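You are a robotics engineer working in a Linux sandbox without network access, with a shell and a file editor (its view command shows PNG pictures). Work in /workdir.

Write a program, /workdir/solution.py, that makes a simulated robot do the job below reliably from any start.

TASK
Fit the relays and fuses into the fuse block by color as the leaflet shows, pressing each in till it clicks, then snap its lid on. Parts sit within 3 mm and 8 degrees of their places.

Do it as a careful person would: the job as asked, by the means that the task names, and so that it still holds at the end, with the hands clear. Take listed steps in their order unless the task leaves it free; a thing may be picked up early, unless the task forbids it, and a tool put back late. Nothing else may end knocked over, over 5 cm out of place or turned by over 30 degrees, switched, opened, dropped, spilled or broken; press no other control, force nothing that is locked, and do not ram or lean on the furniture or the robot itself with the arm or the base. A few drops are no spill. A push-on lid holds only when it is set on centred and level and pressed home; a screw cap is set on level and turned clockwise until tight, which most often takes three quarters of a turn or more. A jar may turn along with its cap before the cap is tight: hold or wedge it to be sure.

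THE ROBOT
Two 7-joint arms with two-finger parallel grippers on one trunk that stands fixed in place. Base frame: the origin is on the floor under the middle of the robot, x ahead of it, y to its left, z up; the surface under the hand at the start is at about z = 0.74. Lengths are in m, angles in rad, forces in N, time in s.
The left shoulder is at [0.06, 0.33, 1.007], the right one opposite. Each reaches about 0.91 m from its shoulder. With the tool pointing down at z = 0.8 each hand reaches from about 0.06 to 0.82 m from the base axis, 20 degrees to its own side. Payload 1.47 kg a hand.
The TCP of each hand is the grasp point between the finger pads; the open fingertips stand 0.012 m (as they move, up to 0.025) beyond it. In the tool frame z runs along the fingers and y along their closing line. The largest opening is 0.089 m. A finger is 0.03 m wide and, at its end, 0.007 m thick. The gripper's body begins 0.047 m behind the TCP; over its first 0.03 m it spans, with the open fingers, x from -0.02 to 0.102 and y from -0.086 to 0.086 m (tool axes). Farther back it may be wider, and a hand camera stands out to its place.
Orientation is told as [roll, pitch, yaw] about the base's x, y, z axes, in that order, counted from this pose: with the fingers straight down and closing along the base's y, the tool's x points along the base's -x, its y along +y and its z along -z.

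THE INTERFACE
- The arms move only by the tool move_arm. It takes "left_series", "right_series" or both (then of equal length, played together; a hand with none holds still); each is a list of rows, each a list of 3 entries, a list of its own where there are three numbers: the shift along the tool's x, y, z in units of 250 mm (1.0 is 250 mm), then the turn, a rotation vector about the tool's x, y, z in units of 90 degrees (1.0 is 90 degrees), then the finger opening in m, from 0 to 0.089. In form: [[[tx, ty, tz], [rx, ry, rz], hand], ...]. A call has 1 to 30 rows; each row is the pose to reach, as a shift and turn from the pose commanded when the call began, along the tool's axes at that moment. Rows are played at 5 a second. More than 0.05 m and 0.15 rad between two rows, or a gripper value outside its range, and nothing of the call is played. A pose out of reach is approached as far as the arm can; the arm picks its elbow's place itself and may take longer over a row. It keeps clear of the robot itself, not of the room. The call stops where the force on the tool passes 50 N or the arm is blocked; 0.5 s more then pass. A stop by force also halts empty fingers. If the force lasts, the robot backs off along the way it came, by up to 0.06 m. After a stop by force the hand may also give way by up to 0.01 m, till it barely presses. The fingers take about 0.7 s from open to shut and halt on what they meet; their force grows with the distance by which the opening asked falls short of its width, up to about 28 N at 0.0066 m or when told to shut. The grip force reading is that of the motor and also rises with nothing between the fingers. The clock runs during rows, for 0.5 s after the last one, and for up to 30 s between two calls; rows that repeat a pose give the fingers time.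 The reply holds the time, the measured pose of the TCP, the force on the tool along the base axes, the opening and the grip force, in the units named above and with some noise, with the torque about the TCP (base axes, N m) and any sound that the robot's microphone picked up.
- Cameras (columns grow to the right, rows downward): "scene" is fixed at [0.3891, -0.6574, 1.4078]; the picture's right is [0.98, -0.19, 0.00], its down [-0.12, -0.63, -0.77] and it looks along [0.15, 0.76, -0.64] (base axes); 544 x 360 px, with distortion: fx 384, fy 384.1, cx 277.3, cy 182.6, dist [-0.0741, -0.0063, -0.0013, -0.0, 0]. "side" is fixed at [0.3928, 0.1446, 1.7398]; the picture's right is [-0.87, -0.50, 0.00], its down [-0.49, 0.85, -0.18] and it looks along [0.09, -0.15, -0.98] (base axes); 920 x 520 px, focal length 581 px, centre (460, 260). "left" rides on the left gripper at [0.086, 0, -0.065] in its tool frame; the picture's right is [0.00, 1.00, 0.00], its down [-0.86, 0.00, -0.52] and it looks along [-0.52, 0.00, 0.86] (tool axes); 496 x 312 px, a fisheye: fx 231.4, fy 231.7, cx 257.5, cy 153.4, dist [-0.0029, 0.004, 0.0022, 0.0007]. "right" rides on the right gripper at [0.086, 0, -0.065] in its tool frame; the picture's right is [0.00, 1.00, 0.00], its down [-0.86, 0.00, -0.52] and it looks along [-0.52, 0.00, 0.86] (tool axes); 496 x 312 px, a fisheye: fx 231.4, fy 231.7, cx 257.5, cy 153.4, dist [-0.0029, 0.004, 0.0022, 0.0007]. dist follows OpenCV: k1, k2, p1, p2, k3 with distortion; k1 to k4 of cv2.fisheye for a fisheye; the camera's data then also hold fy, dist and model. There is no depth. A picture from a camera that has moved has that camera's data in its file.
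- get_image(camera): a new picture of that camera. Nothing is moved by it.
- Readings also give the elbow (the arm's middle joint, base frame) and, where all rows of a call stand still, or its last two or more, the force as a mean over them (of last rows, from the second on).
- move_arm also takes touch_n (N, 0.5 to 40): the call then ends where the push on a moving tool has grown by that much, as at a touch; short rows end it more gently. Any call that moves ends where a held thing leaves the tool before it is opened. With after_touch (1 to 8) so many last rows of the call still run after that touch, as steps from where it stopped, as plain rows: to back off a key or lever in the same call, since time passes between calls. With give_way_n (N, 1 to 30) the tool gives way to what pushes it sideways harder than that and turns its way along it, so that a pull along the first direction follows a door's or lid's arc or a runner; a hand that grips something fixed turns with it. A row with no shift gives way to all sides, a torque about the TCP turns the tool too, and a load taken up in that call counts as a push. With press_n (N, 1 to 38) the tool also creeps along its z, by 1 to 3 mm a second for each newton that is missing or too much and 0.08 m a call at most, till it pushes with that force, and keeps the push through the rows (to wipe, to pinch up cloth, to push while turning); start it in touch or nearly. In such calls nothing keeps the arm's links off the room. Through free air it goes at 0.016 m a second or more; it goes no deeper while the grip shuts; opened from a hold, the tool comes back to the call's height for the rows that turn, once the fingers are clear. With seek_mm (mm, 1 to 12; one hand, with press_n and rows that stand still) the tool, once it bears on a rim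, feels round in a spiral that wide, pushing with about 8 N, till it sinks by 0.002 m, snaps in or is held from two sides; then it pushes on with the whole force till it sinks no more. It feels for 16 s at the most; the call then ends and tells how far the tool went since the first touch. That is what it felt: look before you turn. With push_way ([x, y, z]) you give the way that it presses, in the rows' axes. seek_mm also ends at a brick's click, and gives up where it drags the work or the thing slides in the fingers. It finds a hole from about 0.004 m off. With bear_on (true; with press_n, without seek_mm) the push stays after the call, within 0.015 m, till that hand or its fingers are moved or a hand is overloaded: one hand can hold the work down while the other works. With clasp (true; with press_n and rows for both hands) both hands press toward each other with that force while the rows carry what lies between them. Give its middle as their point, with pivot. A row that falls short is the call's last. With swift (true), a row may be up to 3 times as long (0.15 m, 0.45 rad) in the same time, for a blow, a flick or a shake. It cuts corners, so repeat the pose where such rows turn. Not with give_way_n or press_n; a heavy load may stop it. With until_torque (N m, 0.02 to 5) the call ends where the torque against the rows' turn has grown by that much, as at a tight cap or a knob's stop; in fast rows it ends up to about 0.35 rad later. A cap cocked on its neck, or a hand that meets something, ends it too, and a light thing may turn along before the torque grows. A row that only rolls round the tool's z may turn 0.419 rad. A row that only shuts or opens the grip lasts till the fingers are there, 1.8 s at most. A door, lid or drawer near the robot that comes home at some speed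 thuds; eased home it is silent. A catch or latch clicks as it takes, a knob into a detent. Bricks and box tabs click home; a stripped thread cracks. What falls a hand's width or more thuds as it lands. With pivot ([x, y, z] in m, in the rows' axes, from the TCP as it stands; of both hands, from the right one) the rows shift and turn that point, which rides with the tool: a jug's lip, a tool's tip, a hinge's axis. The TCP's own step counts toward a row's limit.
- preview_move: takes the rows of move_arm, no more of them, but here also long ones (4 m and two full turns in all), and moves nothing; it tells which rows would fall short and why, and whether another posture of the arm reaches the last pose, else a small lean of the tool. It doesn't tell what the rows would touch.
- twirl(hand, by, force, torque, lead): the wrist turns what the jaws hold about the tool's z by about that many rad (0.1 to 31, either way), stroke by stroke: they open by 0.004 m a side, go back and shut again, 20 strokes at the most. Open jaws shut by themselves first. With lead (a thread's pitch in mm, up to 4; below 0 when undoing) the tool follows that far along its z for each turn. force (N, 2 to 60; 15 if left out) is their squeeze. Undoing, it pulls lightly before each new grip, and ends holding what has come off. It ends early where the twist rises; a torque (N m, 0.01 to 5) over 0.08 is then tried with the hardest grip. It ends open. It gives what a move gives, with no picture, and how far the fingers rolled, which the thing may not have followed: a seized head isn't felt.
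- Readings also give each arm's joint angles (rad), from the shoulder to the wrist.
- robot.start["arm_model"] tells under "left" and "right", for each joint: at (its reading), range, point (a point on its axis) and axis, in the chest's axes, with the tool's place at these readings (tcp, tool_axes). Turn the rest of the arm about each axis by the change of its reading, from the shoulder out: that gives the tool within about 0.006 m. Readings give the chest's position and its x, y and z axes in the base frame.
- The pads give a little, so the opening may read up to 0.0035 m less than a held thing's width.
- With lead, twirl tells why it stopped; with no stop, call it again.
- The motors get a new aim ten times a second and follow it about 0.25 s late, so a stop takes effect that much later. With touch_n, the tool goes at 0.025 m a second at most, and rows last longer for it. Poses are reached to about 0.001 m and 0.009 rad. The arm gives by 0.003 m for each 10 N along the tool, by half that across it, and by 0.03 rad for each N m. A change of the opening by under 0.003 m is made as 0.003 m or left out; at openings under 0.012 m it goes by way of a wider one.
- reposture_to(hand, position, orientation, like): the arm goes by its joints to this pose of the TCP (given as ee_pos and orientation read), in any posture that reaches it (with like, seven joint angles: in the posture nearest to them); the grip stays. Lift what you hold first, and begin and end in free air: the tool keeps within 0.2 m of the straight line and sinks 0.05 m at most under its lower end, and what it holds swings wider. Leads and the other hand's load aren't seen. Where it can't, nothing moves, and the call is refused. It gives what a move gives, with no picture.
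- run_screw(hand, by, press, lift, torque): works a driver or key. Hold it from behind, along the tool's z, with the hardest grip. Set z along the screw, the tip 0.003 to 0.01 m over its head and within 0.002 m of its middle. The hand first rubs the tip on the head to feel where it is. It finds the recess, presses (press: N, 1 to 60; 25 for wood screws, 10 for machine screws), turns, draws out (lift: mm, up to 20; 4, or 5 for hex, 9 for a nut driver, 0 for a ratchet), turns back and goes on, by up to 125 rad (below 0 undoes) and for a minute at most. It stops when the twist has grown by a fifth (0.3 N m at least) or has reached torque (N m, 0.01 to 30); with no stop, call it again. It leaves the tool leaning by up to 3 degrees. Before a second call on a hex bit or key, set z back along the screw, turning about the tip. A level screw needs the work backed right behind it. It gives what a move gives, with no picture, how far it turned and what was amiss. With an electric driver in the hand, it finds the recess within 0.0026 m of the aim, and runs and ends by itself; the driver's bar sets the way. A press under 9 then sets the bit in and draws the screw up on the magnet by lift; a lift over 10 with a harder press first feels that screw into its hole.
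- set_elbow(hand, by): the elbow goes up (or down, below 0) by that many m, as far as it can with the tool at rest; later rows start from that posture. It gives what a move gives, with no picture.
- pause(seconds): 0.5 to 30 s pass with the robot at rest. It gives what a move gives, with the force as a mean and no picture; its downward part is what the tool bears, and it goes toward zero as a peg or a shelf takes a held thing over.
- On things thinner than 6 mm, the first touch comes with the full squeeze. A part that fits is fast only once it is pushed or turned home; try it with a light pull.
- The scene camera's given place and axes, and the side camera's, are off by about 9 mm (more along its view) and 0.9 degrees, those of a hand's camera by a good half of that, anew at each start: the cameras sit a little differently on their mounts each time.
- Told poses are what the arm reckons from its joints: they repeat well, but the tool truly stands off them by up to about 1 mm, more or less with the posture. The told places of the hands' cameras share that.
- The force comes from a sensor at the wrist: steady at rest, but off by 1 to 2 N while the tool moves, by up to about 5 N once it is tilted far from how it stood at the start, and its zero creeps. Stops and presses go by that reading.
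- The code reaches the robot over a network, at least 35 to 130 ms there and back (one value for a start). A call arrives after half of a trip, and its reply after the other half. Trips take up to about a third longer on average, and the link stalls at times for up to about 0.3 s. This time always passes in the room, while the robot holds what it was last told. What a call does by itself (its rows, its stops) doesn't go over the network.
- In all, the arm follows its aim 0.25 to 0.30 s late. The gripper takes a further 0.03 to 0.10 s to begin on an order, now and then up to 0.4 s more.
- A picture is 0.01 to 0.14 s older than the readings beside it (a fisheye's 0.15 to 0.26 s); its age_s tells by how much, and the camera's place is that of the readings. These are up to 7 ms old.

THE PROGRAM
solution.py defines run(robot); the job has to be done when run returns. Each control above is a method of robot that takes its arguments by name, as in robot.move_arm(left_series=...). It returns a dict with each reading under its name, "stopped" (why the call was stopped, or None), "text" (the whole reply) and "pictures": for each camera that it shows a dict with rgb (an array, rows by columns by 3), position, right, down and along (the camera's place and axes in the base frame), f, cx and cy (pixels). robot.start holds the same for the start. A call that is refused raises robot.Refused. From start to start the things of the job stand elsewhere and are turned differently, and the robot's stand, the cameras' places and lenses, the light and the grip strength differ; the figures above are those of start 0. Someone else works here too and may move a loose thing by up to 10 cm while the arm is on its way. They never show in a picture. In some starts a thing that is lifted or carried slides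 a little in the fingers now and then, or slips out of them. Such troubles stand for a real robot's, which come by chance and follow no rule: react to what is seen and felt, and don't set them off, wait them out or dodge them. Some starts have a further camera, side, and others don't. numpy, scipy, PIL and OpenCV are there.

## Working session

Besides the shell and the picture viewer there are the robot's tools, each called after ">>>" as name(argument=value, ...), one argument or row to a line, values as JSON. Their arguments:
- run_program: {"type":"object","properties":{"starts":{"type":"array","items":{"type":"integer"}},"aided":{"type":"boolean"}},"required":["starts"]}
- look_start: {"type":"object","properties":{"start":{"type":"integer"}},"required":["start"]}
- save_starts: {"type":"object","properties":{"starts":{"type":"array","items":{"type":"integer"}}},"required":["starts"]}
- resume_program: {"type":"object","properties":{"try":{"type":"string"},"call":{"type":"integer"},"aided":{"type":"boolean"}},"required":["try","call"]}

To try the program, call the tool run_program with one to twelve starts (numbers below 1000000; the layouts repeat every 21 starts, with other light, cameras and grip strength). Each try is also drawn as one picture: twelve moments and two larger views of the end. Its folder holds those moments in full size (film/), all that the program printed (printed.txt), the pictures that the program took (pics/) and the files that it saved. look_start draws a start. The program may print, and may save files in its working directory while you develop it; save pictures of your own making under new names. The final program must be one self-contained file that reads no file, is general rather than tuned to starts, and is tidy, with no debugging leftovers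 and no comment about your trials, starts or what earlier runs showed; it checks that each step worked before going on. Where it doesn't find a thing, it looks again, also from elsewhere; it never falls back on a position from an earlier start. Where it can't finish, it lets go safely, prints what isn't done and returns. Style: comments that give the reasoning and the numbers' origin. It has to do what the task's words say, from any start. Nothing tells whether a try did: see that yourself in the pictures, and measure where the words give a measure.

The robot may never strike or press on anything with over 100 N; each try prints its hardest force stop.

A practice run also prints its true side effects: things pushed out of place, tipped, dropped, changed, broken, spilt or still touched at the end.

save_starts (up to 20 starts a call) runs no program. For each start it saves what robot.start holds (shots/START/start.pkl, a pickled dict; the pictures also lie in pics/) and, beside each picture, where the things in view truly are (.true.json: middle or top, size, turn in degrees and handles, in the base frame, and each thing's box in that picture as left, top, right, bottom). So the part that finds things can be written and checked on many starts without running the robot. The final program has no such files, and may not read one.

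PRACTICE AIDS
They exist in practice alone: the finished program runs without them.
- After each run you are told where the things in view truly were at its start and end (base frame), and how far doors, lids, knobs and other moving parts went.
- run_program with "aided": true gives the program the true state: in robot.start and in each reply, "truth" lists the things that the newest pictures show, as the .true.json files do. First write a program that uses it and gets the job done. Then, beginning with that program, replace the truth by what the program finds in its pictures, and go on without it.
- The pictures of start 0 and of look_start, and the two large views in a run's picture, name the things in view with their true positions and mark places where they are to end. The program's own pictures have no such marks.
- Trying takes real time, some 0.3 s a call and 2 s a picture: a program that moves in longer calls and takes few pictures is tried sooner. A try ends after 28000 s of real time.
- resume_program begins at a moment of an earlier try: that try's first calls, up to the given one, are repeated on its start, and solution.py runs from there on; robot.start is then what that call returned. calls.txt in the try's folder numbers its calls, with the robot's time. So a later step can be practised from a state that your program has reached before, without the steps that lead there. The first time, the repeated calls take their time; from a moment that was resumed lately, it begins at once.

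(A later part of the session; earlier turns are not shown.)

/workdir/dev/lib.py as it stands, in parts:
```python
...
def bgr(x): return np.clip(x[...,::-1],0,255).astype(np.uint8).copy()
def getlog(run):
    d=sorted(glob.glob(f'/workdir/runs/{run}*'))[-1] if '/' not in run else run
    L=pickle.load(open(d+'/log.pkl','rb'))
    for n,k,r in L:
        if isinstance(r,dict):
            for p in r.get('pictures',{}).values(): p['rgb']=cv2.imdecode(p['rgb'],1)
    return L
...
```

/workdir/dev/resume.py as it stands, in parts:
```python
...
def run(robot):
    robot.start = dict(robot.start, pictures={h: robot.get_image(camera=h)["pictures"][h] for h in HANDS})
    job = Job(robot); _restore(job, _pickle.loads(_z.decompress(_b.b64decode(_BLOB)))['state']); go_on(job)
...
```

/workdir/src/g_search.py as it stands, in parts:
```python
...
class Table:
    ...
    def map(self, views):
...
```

```bash
cd /workdir && cut -c1-170 runs/020_start18/debug.txt | grep -v "press\|heard\|~truth" | head -150
```

```text
  30 calibrate left 8 86 0.20 [539.9  80.3 769.2]
  77 calibrate right 8 94 0.18 [540.   80.3 769.2]
  96    lid 0.67 [0.684 0.086 0.739]
  96    found red 1.20 [0.631 0.251 0.744] False [0. 1. 0.]
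  96    found blue 1.18 [0.676 0.356 0.744] False [0. 1. 0.]
  96    found teal 1.10 [ 0.593 -0.125  0.769] True [0. 0. 1.]
  96    found yellow 1.08 [0.561 0.22  0.746] False [ 0.04  0.98 -0.19]
  96    found orange 1.00 [0.593 0.286 0.767] True [0. 0. 1.]
  96    found purple 0.93 [ 0.713 -0.212  0.747] False [0. 1. 0.]
  96    found white 0.90 [0.74  0.352 0.744] False [0. 1. 0.]
  96    found green 0.86 [0.566 0.353 0.744] False [0. 1. 0.]
  96    found black 0.80 [ 0.594 -0.079  0.753] False [0. 1. 0.]
  96    found grey 0.76 [ 0.535 -0.125  0.769] True [0. 0. 1.]
  96    found black 0.72 [ 0.392 -0.06   0.753] False [0. 1. 0.]
  96 grey fit right room 7.0 worth 8.9 t 135.9
  99    confirm grey 0.76 0.17 [ 0.1 -0.2]
 106    take right fit short 0.6 [ 0.1 -0.2 -0.4]
 108    gap 28.0 of 28.0 [ 0.2 -0.2 -0.4]
 127 black pass right room 7.0 worth 8.3 t 212.1
 132    confirm black 0.72 0.92 [-0.1 -0.1]
 139    take right pass short 0.4 [ 0.1 -0.4 -0.8]
 140    gap 28.0 of 28.0 [ 0.2 -0.2 -0.5]
 148    measure right 0.20 [ 0.6 -0.3 -0.5] 0.4 deg
 153    taker short 1.4 at 41.0 [ 0.5 -0.1 -0.5]
 154    gap 28.0 of 28.0 [ 0.3  0.5 -0.6] [ 0.4 -0.5 -1.9]
 160    measure left 0.21 [ 0.4 -0.5 -0.2] 0.2 deg
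 182 black pass right room 2.2 worth 5.2 t 295.4
 191    refit black ('0.76', array([ 0. ,  0.3, -0. ]), array([0., 1., 0.]), 'black')
 191 black pass right room 2.5 worth 5.5 t 313.8
 195    confirm black 0.76 1.09 [-0.1  0. ]
 199    take right pass short 0.7 [ 0.   0.3 -0.6]
 201    gap 28.0 of 28.0 [ 0.2  0.  -0.4]
 209    measure right 0.18 [-1.7  0.1  0.8] 2.5 deg
 214    taker short 0.4 at 39.0 [-0.1 -0.2 -0.2]
 215    gap 28.0 of 28.0 [-0.4 -1.   0.3] [ 0.6  0.7 -2.5]
 221    measure left 0.27 [ 0.3  0.3 -0.2] 2.7 deg
 243 teal fit right room 7.0 worth 8.6 t 394.3
 247    confirm teal 1.10 0.74 [ 0.2 -0.1]
 254    take right fit short 0.8 [ 0.2 -0.1 -0.4]
 256    gap 15.6 of 16.0 [-0.1 -0.2 -0.7]
 277 purple pass right room 7.0 worth 7.4 t 448.2
 280    confirm purple 0.93 1.15 [0.6 0.3]
 284    take right pass short 0.3 [-0.2  0.3 -0.4]
 285    gap 23.2 of 23.0 [-0.1  0.  -0.5]
 294    measure right 0.54 [-0.4 -0.  -0.1] 0.3 deg
 299    taker short 0.3 at 38.5 [-0.1 -0.4  0.2]
 300    gap 15.6 of 16.0 [-0.1 -1.   0.6] [ 0.7  1.  -2.4]
 306    measure left 0.47 [0.6 0.4 0.1] 1.9 deg
 327 green pass left room 7.0 worth 7.2 t 523.8
 330    confirm green 0.86 1.32 [-0.3 -0.2]
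 337    take left pass short 0.5 [ 0.3 -0.7  0.3]
 338    gap 29.2 of 29.0 [ 0.  -0.6  0.6]
 345    measure left 0.68 [ 1.4  0.2 -1.5] 2.0 deg
 349    taker short 0.4 at 37.8 [ 0.1 -0.3 -1.9]
 350    gap 9.2 of 9.0 [ 0.3  0.2 -2. ] [-0.1 -0.4  0.7]
 356    measure right 0.51 [ 0.1 -0.  -1. ] 0.4 deg
 377 blue pass left room 7.0 worth 7.0 t 596.6
 381    confirm blue 1.18 1.25 [-0.6  0.2]
 388    take left pass short 1.1 [ 0.5 -0.3  0.5]
 390    gap 29.2 of 29.0 [ 0.4 -0.2  0.2]
 397    measure left 0.69 [ 1.9  0.  -1.6] 2.7 deg
 402    taker short 1.3 at 37.8 [ 0.4  0.1 -1.8]
 403    gap 9.2 of 9.0 [ 0.5  0.5 -1.9] [ 0.1 -0.3 -0.4]
 409    measure right 0.52 [-0.3  0.1 -0.9] 0.8 deg
 430 yellow drag left room 4.9 worth 0.9 t 676.8
 439    refit yellow ('1.54', array([-0.5, -0.7,  0.6]), array([ 0.  ,  0.98, -0.22]), 'yellow')
 439 yellow drag left room 4.5 worth 0.7 t 694.3
 443    confirm yellow 1.54 1.49 [-0.2  0.5]
 448    drag left short 5.8 [0.03  0.017 0.   ]
 454    refit yellow ('1.38', array([-11.1,  -7.5,  -2.7]), array([0., 1., 0.]), 'yellow')
 454 yellow move left room 1.1 worth 1.5 t 719.5
 461    refit yellow ('1.02', array([ 0.4, -0.1, -0. ]), array([0., 1., 0.]), 'yellow')
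 461 yellow move left room 1.1 worth 1.5 t 731.8
 464    confirm yellow 1.02 1.37 [0.3 0.2]
 469    take left move short 0.5 [ 0.4 -0.5  0.2]
 470    gap 29.2 of 29.0 [ 0.2 -0.7  0.4]
 476    down -0.0 [0.  0.  0.1]
 480    refit yellow ('0.28', array([-0.4, -0. , -0. ]), array([0., 1., 0.]), 'white')
 488    refit yellow ('1.37', array([-0.7, -0. , -0. ]), array([0., 1., 0.]), 'yellow')
 488 yellow pass right room 7.0 worth 7.4 t 780.8
 492    confirm yellow 1.37 0.26 [0.5 0.3]
 492 yellow: the yellow one is not where it was
 492 TROUBLE yellow the yellow one is not where it was
 501    found yellow 1.37 [ 0.399 -0.01   0.744] False [0. 1. 0.]
 501    found brown 1.06 [0.422 0.209 0.744] False [0. 1. 0.]
 501 yellow pass right room 7.0 worth 7.4 t 803.0
 505    confirm yellow 1.37 0.22 [ 0.5 -0.2]
 505 yellow: the yellow one is not where it was
 505 TROUBLE yellow the yellow one is not where it was
 514    found yellow 1.38 [ 0.399 -0.01   0.744] False [0. 1. 0.]
 514 yellow pass right room 7.0 worth 7.4 t 828.0
 519    confirm yellow 1.38 0.21 [ 0.3 -0.2]
 519 yellow: the yellow one is not where it was
 519 TROUBLE yellow the yellow one is not where it was
 528    found yellow 1.37 [ 0.399 -0.01   0.744] False [0. 1. 0.]
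 528 yellow pass right room 7.0 worth 7.4 t 854.0
 533    confirm yellow 1.37 0.24 [ 0.2 -0.2]
 533 yellow: the yellow one is not where it was
 533 TROUBLE yellow the yellow one is not where it was
 544    found yellow 1.38 [ 0.399 -0.009  0.744] False [0. 1. 0.]
 544 yellow pass right room 7.0 worth 7.4 t 881.7
 549    confirm yellow 1.38 0.25 [ 0.2 -0.3]
 549 yellow: the yellow one is not where it was
 549 TROUBLE yellow the yellow one is not where it was
 561    found yellow 1.37 [ 0.399 -0.01   0.744] False [0. 1. 0.]
 561 yellow pass right room 7.0 worth 7.4 t 910.3
 566    confirm yellow 1.37 0.26 [-0.  -0.1]
 566 yellow: the yellow one is not where it was
 566 TROUBLE yellow the yellow one is not where it was
 578    found yellow 1.37 [ 0.399 -0.01   0.744] False [0. 1. 0.]
 578 red pass left room 7.0 worth 7.1 t 939.2
 582    confirm red 1.20 1.28 [0.  0.4]
 589    take left pass short 0.9 [ 0.1 -0.6  0.3]
 591    gap 29.2 of 29.0 [ 0.4 -0.8  0.5]
 599    measure left 0.72 [ 1.9  0.1 -0.9] 0.0 deg
 604    taker short 1.2 at 37.8 [ 0.1  0.2 -1.8]
 605    gap 8.8 of 9.0 [ 0.2  0.6 -1.3] [ 0.1 -1.3 -0.5]
 611    measure right 0.58 [ 0.1 -0.1 -1.1] 2.6 deg
 631 white pass left room 7.0 worth 6.9 t 1021.2
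 636    confirm white 0.90 1.10 [0.1 0.1]
 643    take left pass short 0.7 [ 0.  -0.8  0.4]
 645    gap 29.2 of 29.0 [ 0.  -0.9  0.5]
 653    measure left 0.31 [ 2.2  0.  -1.6] 2.0 deg
 658    taker short 1.1 at 38.8 [-0.4 -0.3 -1.7]
 659    gap 9.2 of 9.0 [ 0.  -0.2 -1.9] [-0.4 -0.5  1.2]
 665    measure right 0.27 [-0.1  0.1 -2.6] 2.4 deg
 685 orange fit left room 7.0 worth 8.6 t 1105.3
 690    confirm orange 1.00 0.65 [0.3 0.1]
 696    take left fit short 0.5 [-0.2 -0.8  0.8]
 697    gap 8.8 of 9.0 [-0.3 -0.6  0.6]
 717 brown pass left room 7.0 worth 7.5 t 1156.2
 721    confirm brown 1.06 1.23 [-0.7 -0.3]
 728    take left pass short 1.2 [ 0.2 -0.7  0.7]
 730    gap 29.2 of 29.0 [-0.1 -0.5  0.3]
 737    measure left 0.43 [ 1.8  0.  -1.5] 2.4 deg
 742    taker short 0.8 at 37.3 [-0.3  0.4 -1.7]
 743    gap 9.2 of 9.0 [ 0.3 -0.2 -2.1] [-0.8 -0.2  0.2]
 749    measure right 0.38 [-0.4 -0.  -0.1] 0.6 deg
 771 RESULT 11 False 1234.1
```

```bash
cd /workdir && export OMP_NUM_THREADS=1 OPENBLAS_NUM_THREADS=1 && cat dev/montage.py && cat > dev/pics.py <<'E'
"""pics.py RUN call call ... : montage of the pictures taken at or just before these calls"""
from lib import *
L=getlog(sys.argv[1]); ims=[]
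for c in map(int,sys.argv[2:]):
    while not (isinstance(L[c][2],dict) and L[c][0] in('get_image','start')): c-=1
    for n,p in L[c][2]['pictures'].items():
        im=bgr(p['rgb']); cv2.putText(im,f'{c} {n}',(5,15),0,.5,(0,255,255),1); ims.append(im)
k=2 if len(ims)<=4 else 3
while len(ims)%k: ims.append(0*ims[0])
M=np.vstack([np.hstack(ims[i:i+k]) for i in range(0,len(ims),k)])
if k==2: M=cv2.resize(M,None,fx=1.6,fy=1.6,interpolation=cv2.INTER_CUBIC)
cv2.imwrite('/tmp/m.png',M)
E
python dev/pics.py 020_start18 480 488 492 505
```

```text
import cv2, numpy as np, sys, os
def mont(files, cols, out, scale=1.0, crop=None, labels=None):
    ims=[]
    for i,f in enumerate(files):
        im=cv2.imread(f) if isinstance(f,str) else f
        if im is None: continue
        if crop: im=im[crop[1]:crop[3],crop[0]:crop[2]]
        im=cv2.resize(im,None,fx=scale,fy=scale,interpolation=cv2.INTER_CUBIC if scale>1 else cv2.INTER_AREA)
        cv2.putText(im,labels[i] if labels else (f[-30:] if isinstance(f,str) else str(i)),(3,14),0,0.45,(0,255,255),1)
        ims.append(im)
    H=max(i.shape[0] for i in ims);W=max(i.shape[1] for i in ims)
    rows=(len(ims)+cols-1)//cols
    o=np.zeros((rows*H,cols*W,3),np.uint8)
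    for k,im in enumerate(ims):
        o[(k//cols)*H:(k//cols)*H+im.shape[0],(k%cols)*W:(k%cols)*W+im.shape[1]]=im
    cv2.imwrite(out,o)
```

View /tmp/m.png

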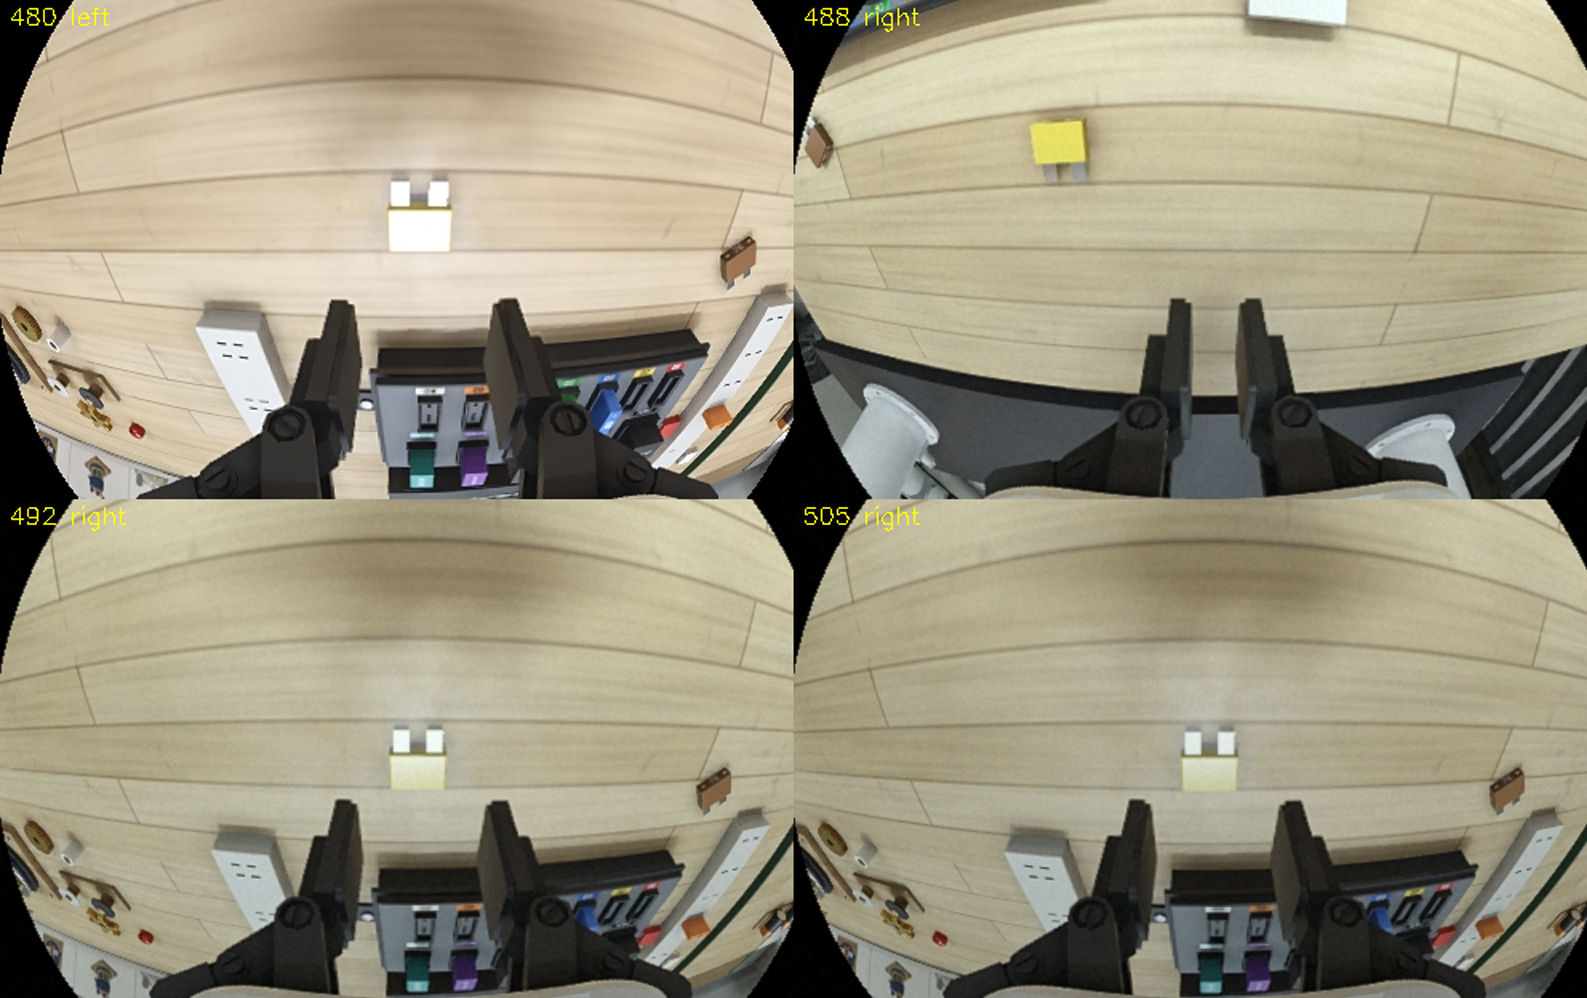

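```bash
cd /workdir && cut -c1-190 runs/020_start1/debug.txt | grep -v "heard\|TROUBLE" | awk '/^ *[0-9]+ (grey|black)/{p=1} p' | sed -n 1,150p
```

```text
  99 grey pass right room 7.0 worth 8.4 t 138.2
 104    reposture right [-2.908, 0.527, 2.648, 2.374, -0.255, 1.253, -0.122]
 110    confirm grey 0.78 0.98 [-0.1  0.4]
 114    take right pass short 0.3 [ 0.2  0.3 -0.2]
 115    gap 27.9 of 28.0 [0.5 0.2 0.2]
 125       ~truth before err(tool) [1.6 0.7 0.4] tilt 47 vs 47 yaw -76.0
 125    measure right 0.43 [ 0.1 -0.1 -0.6] 1.3 deg
 125       ~truth after  err(tool) [ 1.7  0.7 -0.4] tilt 46 vs 47 yaw -76.0
 129    taker short 0.3 at 41.5 [ 0.4  0.1 -0.1]
 130    gap 27.9 of 28.0 [0.1 0.2 0. ] [0.6 1.3 1.1]
 136       ~truth before err(tool) [-0.3  0.   1.5] tilt 46 vs 46 yaw -75.0
 136    measure left 0.21 [-0.8  0.7  1.1] 2.2 deg
 136       ~truth after  err(tool) [-1.3  0.   2.6] tilt 45 vs 46 yaw -75.0
 145       ~truth at socket err(tool) [-0.5  0.9  2.4] tilt 0 vs 2 yaw -90.0
 147       press 9 give_way_n [0.3 0.3 6.3] [ 0.6 -0.2  4.8] 
 148       press 15 give_way_n [-0.2  0.5  3.5] [-0.8  0.5 13.9] 
 149       press 19 pivot [-0.3 -0.2 -1.3] [-2.6  1.3 15. ] 
 157 black pass right room 7.0 worth 8.5 t 271.5
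 161    confirm black 0.85 1.10 [-0.4 -0.2]
 165    take right pass short 0.2 [ 0.2  0.2 -0.3]
 166    gap 27.9 of 28.0 [ 0.3  0.1 -0.2]
 174       ~truth before err(tool) [  2.3   0.4 -12. ] tilt 47 vs 56 yaw -68.0
 174    measure right 0.03 [-2.6  0.3  0.2] 3.5 deg
 174       ~truth after  err(tool) [  2.3   0.4 -12. ] tilt 47 vs 56 yaw -68.0
 176    taker short 6.9 at 40.5 [0.6 0.1 0.1]
 177 black: the hands met
 183    down 14.9 [-0.2  0.   0.5]
 187    refit black ('0.94', array([ -0.2,  -0.2, -15. ]), array([0., 1., 0.]), 'black')
 187 black pass right room 7.0 worth 8.3 t 325.4
 190    confirm black 0.94 0.93 [-0.1  0.1]
 196    take right pass short 0.8 [ 0.3  0.3 -0.3]
 198    gap 27.9 of 28.0 [ 0.6  0.3 -0.1]
 205       ~truth before err(tool) [1.7 0.2 0.6] tilt 47 vs 47 yaw -76.0
 205    measure right 0.24 [-1.2  0.   0.7] 3.6 deg
 205       ~truth after  err(tool) [0.5 0.2 0.9] tilt 43 vs 47 yaw -76.0
 209    taker short 0.4 at 41.5 [ 0.5 -0.1 -0.1]
 210    gap 28.5 of 28.0 [ 0.5  0.3 -0.1] [0.5 1.1 1.1]
 216       ~truth before err(tool) [-0.2 -0.5  0.5] tilt 44 vs 46 yaw -76.0
 216    measure left 0.21 [-0.3  0.6  0.7] 0.3 deg
 216       ~truth after  err(tool) [-0.5 -0.5  1.2] tilt 44 vs 46 yaw -76.0
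 224       ~truth at socket err(tool) [-0.3  0.1  1. ] tilt 0 vs 3 yaw -90.0
 226       press 9 give_way_n [0.2 1.2 8.5] [0.2 0.7 6.4] 
 227       press 15 give_way_n [0.2 1.3 4.1] [-0.2  0.7 14. ] 
 228       press 19 pivot [0.4 0.2 2.5] [-3.8 -0.3 19.3] 
 229       press 23 pivot [ 0.4  0.3 -1.4] [-3.3 -0.6 21.8] 
 237 black pass right room 7.0 worth 8.1 t 398.6
 242    confirm black 0.79 1.07 [-0.2  0.3]
 249    take right pass short 0.6 [ 0.3  0.2 -0.1]
 251    gap 27.9 of 28.0 [ 0.2  0.2 -0.4]
 259       ~truth before err(tool) [0.4 0.5 0.4] tilt 47 vs 46 yaw -76.0
 259    measure right 0.25 [ 0.  -0.3  0.3] 2.8 deg
 259       ~truth after  err(tool) [0.4 0.5 0.4] tilt 44 vs 46 yaw -76.0
 264    taker short 0.8 at 41.5 [ 0.4 -0.2  0. ]
 265    gap 28.5 of 28.0 [ 0.  -0.5  0.9] [0.2 1.8 0. ]
 271       ~truth before err(tool) [ 0.3 -0.   0.2] tilt 44 vs 46 yaw -76.0
 271    measure left 0.24 [-0.6  0.3  0. ] 0.3 deg
 271       ~truth after  err(tool) [-0.3 -0.   0.2] tilt 44 vs 46 yaw -76.0
 275 black: it slipped out of the left hand
 284    confirm yellow 1.27 1.25 [0.  0.2]
 284    found black 0.58 [0.346 0.083 0.753] False [0. 1. 0.]
 284 black pass left room 7.0 worth 8.0 t 471.5
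 287    confirm black 0.58 0.59 [ 1.2 -1.1]
 294    take left pass short 0.2 [ 0.  -0.4  0. ]
 295    gap 27.9 of 28.0 [ 0.  -0.5  0.1]
 303       ~truth before err(tool) [-0.6  0.3  0.9] tilt 47 vs 47 yaw -179.0
 303    measure left 0.06 [ 0.7  1.1 -0.6] 1.7 deg
 303       ~truth after  err(tool) [-0.6  0.3  0.9] tilt 47 vs 47 yaw -179.0
 308    taker short 0.5 at 38.5 [0.5 1.  1.2]
 309    gap 27.9 of 28.0 [0.4 1.  1.2] [ 0.6 -0.1 -0.2]
 315       ~truth before err(tool) [ 0.4  1.4 -1.2] tilt 47 vs 47 yaw -179.0
 315    measure right 0.14 [ 1.   0.1 -0.3] 2.8 deg
 315       ~truth after  err(tool) [ 0.4  1.4 -1.2] tilt 47 vs 47 yaw -179.0
 324       ~truth at socket err(tool) [-0.4  1.  -1. ] tilt 0 vs 1 yaw -180.0
 326       press 9 give_way_n [ 0.5  0.  13.4] [-1.3 -1.   8.9] 
 327       press 15 give_way_n [ 0.6  0.  13.4] [-0.8 -0.7 14.7] 
 334       press 15 seek_mm [-6.3 -5.3 13.6] [2.3 0.9 9.1] 
 347       ~truth before err(tool) [-0.5  1.3 -1.2] tilt 47 vs 48 yaw -179.0
 347    measure right 0.09 [-0.9  0.  -0. ] 4.3 deg
 347       ~truth after  err(tool) [-0.5  1.3 -1.2] tilt 47 vs 48 yaw -179.0
 355       ~truth at socket err(tool) [ 0.4  0.4 -0.2] tilt 0 vs 1 yaw -180.0
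 357       press 9 give_way_n [-0.   0.3 13.3] [0.  0.  7.3] 
 358       press 15 give_way_n [-0.1  0.2 13.2] [ 0.7  0.5 12.9] 
 365       press 15 seek_mm [-1.9 -6.4 13.6] [3.8 8.9 5.3] 
 378       ~truth before err(tool) [ 0.2  0.7 -0.9] tilt 47 vs 48 yaw -179.0
 378    measure right 0.09 [-1.4  0.3  0.8] 3.9 deg
 378       ~truth after  err(tool) [ 0.2  0.7 -0.9] tilt 47 vs 48 yaw -179.0
 386       ~truth at socket err(tool) [-0.2  0.8 -0.3] tilt 0 vs 2 yaw 180.0
 388       press 9 give_way_n [ 1.   0.6 13.2] [-0.1 -0.1  7.1] 
 389       press 15 give_way_n [ 1.   0.4 13.1] [-0.7 -0.4 14.1] 
 396       press 15 seek_mm [-2.6 -6.4 13.4] [3.6 9.1 5.3] 
 403 black: it does not go into its socket
 408    down -1.5 [-0.3 -0.1  0.3]
 412    refit black ('0.61', array([-14.2,   0.2,  -5.1]), array([0., 1., 0.]), 'grey')
 419    refit black ('0.42', array([-14.5,  -0.6,  -5.1]), array([0., 1., 0.]), 'black')
 419 black pass right room 7.0 worth 8.3 t 712.9
 427    refit black ('0.79', array([-0. ,  0.1, -0. ]), array([0., 1., 0.]), 'black')
 427 black pass right room 7.0 worth 8.3 t 725.3
 430    confirm black 0.79 1.10 [-0.4  0.1]
 437    take right pass short 1.1 [ 0.1  0.1 -0.7]
 439    gap 27.9 of 28.0 [ 0.   0.2 -0.4]
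 446       ~truth before err(tool) [0.4 0.3 0.7] tilt 47 vs 46 yaw 104.0
 446    measure right 0.24 [ 0.3 -0.2 -0.2] 2.2 deg
 446       ~truth after  err(tool) [0.7 0.3 0.2] tilt 45 vs 46 yaw 104.0
 451    taker short 0.5 at 41.0 [ 0.5 -0.3  0. ]
 452    gap 28.5 of 28.0 [ 0.2  0.1 -0.1] [0.2 1.  1. ]
 458       ~truth before err(tool) [-0.4  0.2  0.7] tilt 45 vs 46 yaw 104.0
 458    measure left 0.22 [-0.4  0.5  0.1] 0.7 deg
 458       ~truth after  err(tool) [-0.7  0.2  0.8] tilt 45 vs 46 yaw 104.0
 467       ~truth at socket err(tool) [-0.5  0.   0.7] tilt 0 vs 2 yaw 90.0
 469       press 9 give_way_n [0.  0.7 8.9] [-1.6  0.9  7.7] 
 470       press 15 give_way_n [-0.3  0.7  5.1] [-2.8  1.7 15.3] 
 471       press 19 pivot [-0.5  0.2  3. ] [-3.3  1.4 17.8] 
 472       press 23 pivot [-0.2  0.2 -1.1] [-5.   2.9 23.8] 
 480 teal move right room 4.7 worth 3.9 t 806.2
 485    confirm teal 0.88 1.22 [-0.1 -0.7]
 492    take right move short 0.5 [ 0.   0.3 -0.4]
 493    gap 37.5 of 37.0 [ 0.1  0.  -0.4]
 499    down 0.3 [-0.1 -0.2  0.6]
 503    refit teal ('1.07', array([ 0. ,  0.1, -0.3]), array([0., 1., 0.]), 'teal')
 503 teal pass left room 7.0 worth 7.8 t 845.0
 508    confirm teal 1.07 1.28 [-0.7  0.5]
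 515    take left pass short 1.1 [ 0.3 -0.5  0. ]
 517    gap 22.9 of 23.0 [ 0.2 -0.6 -0.1]
 524       ~truth before err(tool) [-0.9 -0.   0.6] tilt 47 vs 47 yaw 76.0
 524    measure left 0.59 [0.  0.7 0.3] 0.9 deg
 524       ~truth after  err(tool) [-0.8 -0.   1. ] tilt 48 vs 47 yaw 76.0
 529    taker short 0.4 at 39.5 [0.2 1.3 1. ]
 530    gap 15.5 of 16.0 [0.5 2.4 1.5] [ 0.7 -1.2 -0.7]
 536       ~truth before err(tool) [ 0.1  1.2 -0.8] tilt 47 vs 47 yaw 76.0
 536    measure right 0.64 [ 0.2 -0.1  1. ] 0.3 deg
 536       ~truth after  err(tool) [0.3 1.2 0.1] tilt 47 vs 47 yaw 76.0
 544       ~truth at socket err(tool) [-0.7  0.6  0.5] tilt 0 vs 0 yaw 90.0
 546       press 9 give_way_n [-0.2  0.2 -8.8] [-0.1  0.1  2.2] 
 547       press 15 give_way_n [-0.2  0.3 -8.9] [-1.5 -0.4 14.8] 
 560       ~truth before err(tool) [-0.9  1.4 19.7] tilt 47 vs 47 yaw 76.0
 560    measure right -0.02 [-2.   0.5 -9.3] 5.7 deg
 560       ~truth after  err(tool) [-0.9  1.4 19.7] tilt 47 vs 47 yaw 76.0
 568       ~truth at socket err(tool) [-0.7  1.  20.2] tilt 0 vs 1 yaw 90.0
 570       press 9 give_way_n [ 0.4  0.2 -8.8] [-1.  -0.4  3.1] 
 571       press 15 give_way_n [ 0.6  0.3 -8.9] [-3.1 -1.3 15.7] 
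 584       ~truth before err(tool) [-1.5  1.2 19.2] tilt 47 vs 47 yaw 76.0
 584    measure right 0.00 [-0.9 -0.3 -8.2] 3.1 deg
 584       ~truth after  err(tool) [-1.5  1.2 19.2] tilt 47 vs 47 yaw 76.0
 587 teal: it slipped out of the right hand
 596    found teal 1.22 [ 0.585 -0.125  0.747] False [0. 1. 0.]
 596 teal move right room 7.0 worth 5.5 t 982.7
 600    confirm teal 1.22 1.17 [0.1 0.5]
 607    take right move short 0.5 [ 0.   0.2 -0.5]
 608    gap 23.2 of 23.0 [ 0.2  0.3 -0.6]
 614    down 0.1 [-0.2  0.3  0.3]
```

```bash
cd /workdir && cut -c1-170 runs/020_start1/debug.txt | grep -v "heard\|TROUBLE\|~truth before\|~truth after" | awk '$1>=614' | sed -n 1,135p
```

```text
 614    down 0.1 [-0.2  0.3  0.3]
 618    refit teal ('1.25', array([-0. , -0.4, -0.1]), array([0., 1., 0.]), 'teal')
 618 teal pass left room 7.0 worth 7.8 t 1019.2
 623    confirm teal 1.25 1.25 [0.2 0.2]
 630    take left pass short 0.6 [ 0.3 -0.6  0. ]
 631    gap 22.9 of 23.0 [ 0.4 -0.6  0.1]
 639    measure left 0.60 [-0.2  0.2 -0.8] 0.9 deg
 644    taker short 1.2 at 39.0 [0.2 1.5 1.5]
 645    gap 15.5 of 16.0 [0.1 0.8 1.4] [0.5 0.2 0.9]
 651    measure right 0.58 [ 0.3 -0.2  0.5] 0.3 deg
 659       ~truth at socket err(tool) [-0.3  1.   0.3] tilt 0 vs 1 yaw -90.0
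 661       press 9 give_way_n [0.8 0.2 9.7] [0.8 0.3 6.3] 
 662       press 15 give_way_n [0.7 0.  5.6] [-2.7 -1.3 15.7] 
 663       press 19 pivot [0.5 0.4 4.2] [-3.4 -2.1 17.5] 
 664       press 23 pivot [0.8 0.4 0.1] [-3.8 -2.2 19.4] 
 672 purple pass right room 7.0 worth 7.3 t 1100.6
 675    confirm purple 0.80 1.17 [0.2 0.3]
 680    take right pass short 0.3 [-0.1 -0.1 -0.4]
 681    gap 22.9 of 23.0 [ 0.2  0.1 -0.5]
 688    measure right 0.55 [-0.   0.4  0.2] 0.4 deg
 693    taker short 1.1 at 39.0 [ 0.7 -0.6  0. ]
 694    gap 15.5 of 16.0 [-0.2 -0.2  0.7] [1.1 1.1 0.5]
 700    measure left 0.44 [0.2 0.7 0.6] 2.1 deg
 709       ~truth at socket err(tool) [-0.7  0.8  1.7] tilt 0 vs 2 yaw -90.0
 711       press 9 give_way_n [0.3 0.4 4.4] [-1.2  0.7  5.9] 
 712       press 15 give_way_n [ 0.1 -0.1  3.2] [-1.5 -0.1 14.7] 
 713       press 19 pivot [-0.1 -0.3  1.5] [-3.8  1.5 17.9] 
 714       press 23 pivot [-0.8  0.1 -2.4] [-6.4  3.6 22. ] 
 722 green drag left room 4.6 worth 0.9 t 1174.7
 728    refit green ('1.50', array([-0.1, -0.2,  1.2]), array([-0.01,  0.97, -0.24]), 'green')
 728 green drag left room 5.3 worth 0.8 t 1185.0
 731    confirm green 1.50 1.35 [ 0.1 -0.1]
 736    drag left short 5.2 [-0.03   0.017  0.   ]
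 742    refit green ('1.45', array([ 9.8, -6.1, -3. ]), array([0., 1., 0.]), 'green')
 742 green move left room 1.1 worth 1.6 t 1208.4
 748    refit green ('1.51', array([0.5, 0.4, 0. ]), array([0., 1., 0.]), 'green')
 748 green move left room 0.9 worth 1.5 t 1218.7
 751    confirm green 1.51 1.41 [-0.1 -0.1]
 757    take left move short 0.4 [ 0.4 -0.6 -0.1]
 758    gap 29.1 of 29.0 [ 0.3 -0.7  0. ]
 764    down 0.2 [-0.3  0.   0.1]
 768    refit green ('1.47', array([-0. , -0.4, -0.2]), array([0., 1., 0.]), 'green')
 768 green pass right room 7.0 worth 7.4 t 1250.1
 772    confirm green 1.47 1.22 [-0.1 -0.5]
 779    take right pass short 0.5 [ 0.1  0.6 -0.4]
 780    gap 29.1 of 29.0 [ 0.1  0.6 -0.3]
 787    measure right 0.68 [ 0.5  0.3 -0.5] 3.0 deg
 792    taker short 0.6 at 36.3 [ 0.5 -0.6 -0.1]
 793    gap 8.7 of 9.0 [ 0.6 -0.5  0. ] [0.  1.4 1.2]
 799    measure left 0.39 [-0.5  0.3 -0.3] 3.1 deg
 807       ~truth at socket err(tool) [-0.8  0.9  0.8] tilt 0 vs 3 yaw -90.0
 809       press 9 give_way_n [ 0.7 -0.2  4.3] [-2.2  1.2  8.7] 
 810       press 15 give_way_n [ 0.5 -0.   4.1] [-0.6 -0.7 13.4] 
 811       press 19 pivot [-0.2 -0.2 -0.5] [-3.   1.6 16.7] 
 819 blue move left room 5.0 worth 3.9 t 1326.4
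 825    reposture left [-2.206, 0.93, 2.21, 2.32, -0.698, 1.52, 0.302]
 831    confirm blue 1.00 0.54 [0.2 0.5]
 831 blue: the blue one is not where it was
 841    confirm lid 0.79 [-1.1 -0.5]
 841    confirm red 1.21 1.31 [-0.5 -0.1]
 841    confirm white 1.17 1.12 [-0.2  0.3]
 841    confirm orange 0.87 0.84 [-1.5 -0.5]
 841    found blue 1.59 [0.753 0.183 0.744] False [0. 1. 0.]
 841 blue move left room 5.0 worth 3.9 t 1376.3
 848    reposture left [-2.208, 0.937, 2.21, 2.323, -0.702, 1.522, 0.3]
 854    confirm blue 1.59 0.60 [0.2 0.2]
 854 blue: the blue one is not where it was
 864    confirm lid 0.79 [-0.1 -0.3]
 864    confirm red 1.21 1.32 [-0.2 -0.1]
 864    confirm white 1.17 1.09 [-0.1 -0.1]
 864    confirm orange 0.87 0.84 [ 0.9 -0.1]
 864    found blue 1.58 [0.753 0.183 0.744] False [0. 1. 0.]
 864 blue move left room 4.0 worth 4.0 t 1428.9
 867    confirm blue 1.58 1.54 [-0.2 -0.2]
 872    take left move short 0.4 [ 0.1 -0.6 -0.1]
 873    gap 29.1 of 29.0 [ 0.2 -0.6 -0.2]
 879    down 0.0 [-0.3 -0.1  0. ]
 883    refit blue ('1.58', array([ 1.3, -0.5,  0. ]), array([0., 1., 0.]), 'blue')
 883 blue pass right room 7.0 worth 7.3 t 1461.8
 888    confirm blue 1.58 1.32 [ 0.1 -0.5]
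 893    take right pass short 0.4 [-0.2  0.6 -0.4]
 894    gap 29.1 of 29.0 [-0.2  0.6 -0.4]
 901    measure right 0.72 [-0.4  0.2 -0.2] 1.9 deg
 906    taker short 0.8 at 35.8 [ 0.5 -0.6  0. ]
 907    gap 9.3 of 9.0 [ 0.3 -1.6  0.7] [0.  3.  0.3]
 913    measure left 0.36 [-0.1  0.6  0.3] 3.5 deg
 921       ~truth at socket err(tool) [-0.7  1.   0.7] tilt 0 vs 3 yaw -90.0
 923       press 9 give_way_n [0.6 0.2 4.5] [-1.7  0.9  8. ] 
 924       press 15 give_way_n [0.2 0.2 4.2] [-1.5  0.6 15.2] 
 925       press 19 pivot [-0.4  0.3 -0.5] [-1.2  0.8 13.2] 
 933 yellow pass left room 7.0 worth 7.5 t 1537.1
 936    confirm yellow 1.27 1.28 [-0.1  0. ]
 943    take left pass short 1.3 [ 0.  -0.6 -0.1]
 945    gap 29.1 of 29.0 [ 0.1 -0.5  0.1]
 952    measure left 0.77 [-0.9  0.2  0.7] 2.1 deg
 955    taker short 0.4 at 35.8 [-0.3  1.4  1.1]
 956    gap 9.3 of 9.0 [-0.3  1.8  1.3] [ 0.2 -0.7 -0.2]
 962    measure right 0.59 [ 0.2 -0.4  0.2] 0.9 deg
 970       ~truth at socket err(tool) [-0.   0.8 -1.2] tilt 0 vs 1 yaw 90.0
 972       press 9 give_way_n [ 0.5 -0.1  7.3] [-2.2 -2.   8.8] 
 973       press 15 give_way_n [ 0.5 -0.2  5.8] [-1.1 -1.  14.3] 
 974       press 19 pivot [0.5 0.2 2. ] [-2.9 -1.  18.2] 
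 982 red move left room 4.9 worth 3.5 t 1607.8
 986    confirm red 1.21 1.41 [ 0.8 -0.6]
 993    take left move short 0.3 [ 0.  -0.8  0. ]
 994    gap 34.1 of 34.0 [ 0.1 -0.7 -0.1]
1000    down 0.1 [-0.3 -0.1  0.1]
1004    refit red ('1.40', array([ 0.2, -0. , -0.1]), array([0., 1., 0.]), 'red')
1004 red pass left room 7.0 worth 7.4 t 1647.1
1007    confirm red 1.40 1.31 [-0.4 -0.7]
1014    take left pass short 0.1 [-0.1 -0.8 -0.2]
1015    gap 29.1 of 29.0 [-0.1 -0.7 -0.1]
1022    measure left 0.81 [-0.8  0.3  1.4] 2.9 deg
1027    taker short 1.0 at 35.8 [-0.7  1.7  1.3]
1028    gap 9.3 of 9.0 [-0.5  2.7  2. ] [ 0.  -2.  -0.9]
1034    measure right 0.60 [ 0.4 -0.1 -0.1] 2.2 deg
1042       ~truth at socket err(tool) [ 0.4  1.5 -1.7] tilt 0 vs 3 yaw 90.0
1044       press 9 give_way_n [ 0.7 -0.1  6.9] [-2.3 -2.   8.2] 
1045       press 15 give_way_n [ 0.5 -0.1  3. ] [-2.4 -1.8 14.9] 
1053 white pass left room 7.0 worth 7.1 t 1716.7
1058    confirm white 1.17 1.20 [0.3 0. ]
1062    take left pass short 0.3 [ 0.  -0.8  0.1]
1063    gap 29.1 of 29.0 [-0.2 -0.8  0. ]
1071    measure left 0.34 [-1.1  0.4  0.7] 1.8 deg
1073    taker short 0.4 at 35.3 [-0.9  1.5  1.3]
1074    gap 8.7 of 9.0 [-0.7  0.8  1.1] [ 0.1 -0.3  0.2]
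1080    measure right 0.32 [ 0.9 -0.5  0.3] 0.5 deg
1089       ~truth at socket err(tool) [ 0.   0.6 -0.9] tilt 0 vs 1 yaw 90.0
1091       press 9 give_way_n [1.1 0.2 6.3] [-2.5 -0.8  8.6] 
1092       press 15 give_way_n [ 0.7 -0.1  1.7] [-0.8 -0.4 11.3] 
1100 orange move left room 6.0 worth 3.7 t 1791.6
1106    confirm orange 0.87 0.33 [1.2 0.8]
1106 orange: the orange one is not where it was
1118    confirm lid 0.58 [0.9 0.9]
1118    found orange 1.14 [0.613 0.132 0.744] False [0. 1. 0.]
```

```bash
cd /workdir && export OMP_NUM_THREADS=1 OPENBLAS_NUM_THREADS=1 && cat > dev/calls.py <<'E'
"""calls.py RUN a b"""
from lib import *
L=getlog(sys.argv[1])
for i,(n,k,r) in list(enumerate(L))[int(sys.argv[2]):int(sys.argv[3])+1]:
    if n=='move_arm' and isinstance(r,dict):
        h='left' if 'left_series' in k else 'right'
        print(i,h[0],len(k[h+'_series']),{x:y for x,y in k.items() if 'series' not in x and x not in('push_way','pivot')} or '',r['t'],r[h+'_ee_pos'],np.round(np.degrees(r[h+'_orientation'])).astype(int),'F',r[h+'_wrist_force'],'g',r[h+'_finger_gap'],r[h+'_grasp_force'],(r['stopped'] or '')[:110],[l[:160] for l in r['text'].splitlines() if not l.startswith(('t:','left','right','chest','stopped'))] or '')
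    else: print(i,n,str(k)[:100],r if isinstance(r,str) else '')
E
python dev/calls.py 020_start1 530 553; python dev/calls.py 020_start1 166 175; python dev/calls.py 020_start1 271 275;  python dev/calls.py 020_start1 584 587
```

```text
530 r 18  864.2 [0.3811, -0.0097, 0.8316] [ 0  0 -1] F [0.0, 0.3, -0.7] g 0.0428 0.1  
531 set_elbow {'hand': 'right', 'by': 0.1} 
532 r 1  866.0 [0.3811, -0.0097, 0.8317] [ 0  0 -1] F [-0.1, 0.1, -0.6] g 0.0428 0.1  
533 get_image {'camera': 'right'} 
534 r 15  870.0 [0.4022, -0.0209, 0.8946] [  0   0 -92] F [-0.1, 0.1, -1.1] g 0.0428 0.0  
535 set_elbow {'hand': 'right', 'by': 0.1} 
536 r 1  871.8 [0.4021, -0.0208, 0.8944] [  0   0 -92] F [-0.2, 0.2, -0.8] g 0.0428 0.1  
537 get_image {'camera': 'right'} 
538 r 14  875.4 [0.3878, -0.0136, 0.8933] [   0    0 -178] F [0.0, -0.2, -0.6] g 0.0428 0.1  
539 set_elbow {'hand': 'right', 'by': 0.1} 
540 r 1  877.2 [0.3879, -0.0134, 0.8935] [   0    0 -178] F [-0.2, -0.3, -0.3] g 0.0428 0.0  
541 get_image {'camera': 'right'} 
542 r 14  880.9 [0.3942, 0.0013, 0.8944] [ 0  0 96] F [0.0, -0.2, -1.0] g 0.0428 0.1  
543 r 1  881.7 [0.3943, 0.0011, 0.8942] [ 0  0 96] F [0.0, 0.0, -0.7] g 0.0428 0.1  
544 get_image {'camera': 'right'} 
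545 r 20  887.6 [0.3875, -0.0045, 0.8618] [   0    0 -124] F [-0.2, 0.1, 0.1] g 0.0428 0.1  
546 r 18  891.9 [0.3816, -0.0092, 0.8323] [0 0 0] F [-0.2, 0.1, -0.9] g 0.0428 0.0  
547 set_elbow {'hand': 'right', 'by': 0.1} 
548 r 1  893.7 [0.3816, -0.0091, 0.8324] [0 0 0] F [-0.3, 0.0, -0.9] g 0.0428 0.0  
549 get_image {'camera': 'right'} 
550 r 15  897.6 [0.4027, -0.0212, 0.8936] [  0   0 -91] F [0.1, -0.2, -1.2] g 0.0428 0.1  
551 set_elbow {'hand': 'right', 'by': 0.1} 
552 r 1  899.5 [0.4027, -0.0212, 0.8937] [  0   0 -91] F [0.0, 0.0, -0.9] g 0.0428 0.0  
553 get_image {'camera': 'right'} 
166 l 2  272.4 [0.5626, 0.163, 0.8256] [  0   0 180] F [0.3, -0.3, 0.0] g 0.028 28.1  
167 l 2  273.4 [0.5636, 0.1624, 0.8254] [  0   0 180] F [0.6, -0.2, -0.2] g 0.028 27.8  
168 l 1  274.3 [0.5636, 0.1624, 0.8255] [  0   0 180] F [0.4, -0.5, -0.2] g 0.028 27.6  
169 get_image {'camera': 'left'} 
170 l 2  275.5 [0.5636, 0.1625, 0.8255] [  0   0 180] F [0.5, -0.4, -0.2] g 0.028 28.0  
171 l 7 {'press_n': 9, 'give_way_n': 1.5} 277.5 [0.5642, 0.1621, 0.8192] [  0   1 180] F [-0.5, 0.0, 7.7] g 0.028 28.2  
172 l 7 {'press_n': 15, 'give_way_n': 1.5} 279.6 [0.5641, 0.1622, 0.8152] [  0   1 180] F [-2.2, 0.3, 14.1] g 0.028 27.5  
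173 l 10 {'press_n': 19} 282.3 [0.5643, 0.162, 0.814] [   0    0 -180] F [-4.1, 0.8, 18.8] g 0.028 27.4  
174 l 10 {'press_n': 23} 284.9 [0.5644, 0.1621, 0.8095] [  0   1 180] F [-5.5, 1.2, 22.8] g 0.028 27.8  ['heard: snap']
175 l 3  286.2 [0.5644, 0.1622, 0.8095] [  0   1 180] F [3.7, -2.0, 7.9] g 0.028 27.8  
271 r 3  440.2 [0.5666, -0.0079, 0.8049] [   0    0 -180] F [4.0, 2.1, 6.2] g 0.0156 27.6  
272 r 3  441.5 [0.5666, -0.0079, 0.8049] [   0    0 -180] F [3.4, 2.1, 2.1] g 0.0156 28.3  
273 r 3  442.8 [0.5666, -0.0079, 0.8049] [   0    0 -180] F [3.4, 2.1, 2.4] g 0.0156 27.8  
274 r 3  444.0 [0.5666, -0.0079, 0.8049] [   0    0 -180] F [4.0, 2.9, 0.6] g 0.0156 27.7  
275 r 3  445.3 [0.5667, -0.0079, 0.8049] [   0    0 -180] F [2.2, 2.1, 0.5] g 0.0156 27.9  
584 l 2  950.9 [0.633, 0.2327, 0.8314] [ 0  0 94] F [0.2, -0.9, 0.4] g 0.0432 0.1  
585 l 2  952.0 [0.6329, 0.2328, 0.8326] [ 0  0 94] F [-0.2, -0.7, 0.5] g 0.0432 0.0  
586 l 8 {'touch_n': 4.0} 955.4 [0.633, 0.2329, 0.7658] [ 0  0 94] F [-0.2, -0.9, 0.6] g 0.0432 0.0  
587 l 2  956.5 [0.6318, 0.2336, 0.7666] [ 0  0 94] F [0.2, -1.0, 0.4] g 0.0432 0.0  
```

```bash
cd /workdir && export OMP_NUM_THREADS=1 OPENBLAS_NUM_THREADS=1 && sed -i "s|d=sorted(glob.glob(f'/workdir/runs/{run}\*'))\[-1\]|d=sorted(glob.glob(f'/workdir/runs/{run}*'))[0]|" dev/lib.py && python dev/calls.py 020_start1 537 553; echo; python dev/calls.py 020_start1 166 175; echo; python dev/calls.py 020_start1 271 275; echo;  python dev/calls.py 020_start1 584 587
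```

```text
537 l 17  896.8 [0.3794, 0.451, 0.9996] [   0    0 -180] F [0.2, -0.5, -0.1] g 0.0329 0.1  
538 r 9  899.3 [0.5652, -0.0579, 0.8586] [   0    0 -180] F [0.1, 0.1, -0.4] g 0.0155 27.5  
539 r 5 {'touch_n': 4.0} 901.4 [0.5635, -0.0598, 0.8252] [  0   0 180] F [0.1, 0.3, -0.3] g 0.0155 27.8  
540 r 2  902.4 [0.5642, -0.0587, 0.827] [  0   0 180] F [0.2, 0.1, -0.5] g 0.0155 28.1  
541 r 2  903.5 [0.564, -0.0588, 0.8247] [  0   0 180] F [0.2, 0.3, -0.2] g 0.0155 27.9  
542 r 2  904.6 [0.5639, -0.0587, 0.8256] [  0   0 180] F [0.2, 0.2, -0.5] g 0.0155 28.1  
543 r 1  905.4 [0.5639, -0.0587, 0.8255] [  0   0 180] F [0.0, 0.2, -0.3] g 0.0155 28.0  
544 get_image {'camera': 'right'} 
545 r 2  906.6 [0.5639, -0.0587, 0.8255] [  0   0 180] F [0.2, 0.2, -0.2] g 0.0155 27.5  
546 r 7 {'press_n': 9, 'give_way_n': 1.5} 908.6 [0.564, -0.0589, 0.8008] [  0   0 180] F [-0.1, 0.1, 2.2] g 0.0152 27.6  
547 r 7 {'press_n': 15, 'give_way_n': 1.5} 910.7 [0.564, -0.0588, 0.8007] [  0   0 180] F [-1.5, -0.4, 14.8] g 0.0152 28.3  
548 r 3  912.0 [0.564, -0.0589, 0.8008] [  0   0 180] F [2.1, 1.2, 7.7] g 0.0152 28.0  
549 r 3  913.2 [0.563, -0.0588, 0.8005] [  0   0 180] F [1.9, 1.5, 3.5] g 0.0152 28.0  
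550 r 3  914.5 [0.5627, -0.059, 0.8006] [  0   0 180] F [2.2, 1.5, 2.2] g 0.0152 27.7  
551 r 3  915.7 [0.5628, -0.0592, 0.8006] [  0   0 180] F [1.7, 1.9, 1.8] g 0.0152 27.6  
552 r 3  917.0 [0.5626, -0.0595, 0.8006] [  0   0 180] F [1.7, 1.8, 2.3] g 0.0152 28.7  
553 r 3  918.2 [0.5626, -0.0596, 0.8007] [  0   0 180] F [0.7, 0.7, 0.7] g 0.0152 27.4  

166 r 2  288.9 [0.3501, -0.1591, 0.7676] [   0    0 -136] F [0.3, 0.1, -0.2] g 0.0279 27.9  
167 r 8  291.2 [0.3503, -0.1595, 0.8356] [   0    0 -136] F [0.2, 0.0, -0.7] g 0.0279 27.9  
168 r 20  296.0 [0.3542, -0.0334, 0.8626] [ 13 -43  86] F [0.5, 1.3, 1.1] g 0.0279 27.4  
169 r 2  297.0 [0.3541, -0.0264, 0.8633] [ 21 -43  76] F [0.8, 1.4, 1.1] g 0.0279 27.3  
170 r 1  297.9 [0.3541, -0.0265, 0.8633] [ 21 -43  76] F [0.5, 1.5, 1.1] g 0.0279 28.6  
171 get_image {'camera': 'right'} 
172 l 12  301.1 [0.3712, 0.0575, 0.9239] [  45  -15 -180] F [0.4, -0.2, -0.1] g 0.0418 0.1  
173 l 1  301.9 [0.3715, 0.0581, 0.9242] [  45  -15 -180] F [0.5, -0.1, 0.0] g 0.0418 0.1  
174 get_image {'camera': 'left'} 
175 l 5  304.2 [0.3658, 0.0364, 0.9051] [  45  -15 -180] F [0.6, 0.0, 0.1] g 0.0418 0.0  

271 get_image {'camera': 'left'} 
272 r 17  454.2 [0.3789, -0.4501, 1.0003] [  0   0 180] F [0.2, 0.1, -0.2] g 0.0381 0.1  
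273 set_elbow {'hand': 'right', 'by': 0.1} 
274 l 8  456.9 [0.4647, 0.0171, 0.8755] [  21   -7 -179] F [0.1, -0.3, 0.1] g 0.0 22.4 stopped in row 5 (left hand): the held thing left the tool; the commanded pose is now the measured one ['heard: thud']
275 l 3  458.1 [0.4645, 0.0172, 0.8755] [  21   -7 -179] F [0.1, -0.2, 0.1] g 0.0 22.9  

584 get_image {'camera': 'left'} 
585 l 12  965.8 [0.3799, 0.4511, 0.999] [   0    0 -180] F [0.3, -0.6, -0.1] g 0.0329 0.1  
586 r 9  968.2 [0.5644, -0.0605, 0.8588] [  0   0 180] F [0.2, 0.0, -0.3] g 0.0 21.3 stopped in row 9 (right hand): the held thing left the tool; the commanded pose is now the measured one 
587 r 3  969.5 [0.5644, -0.0605, 0.8588] [  0   0 180] F [0.1, 0.0, -0.3] g 0.0 21.3  
```

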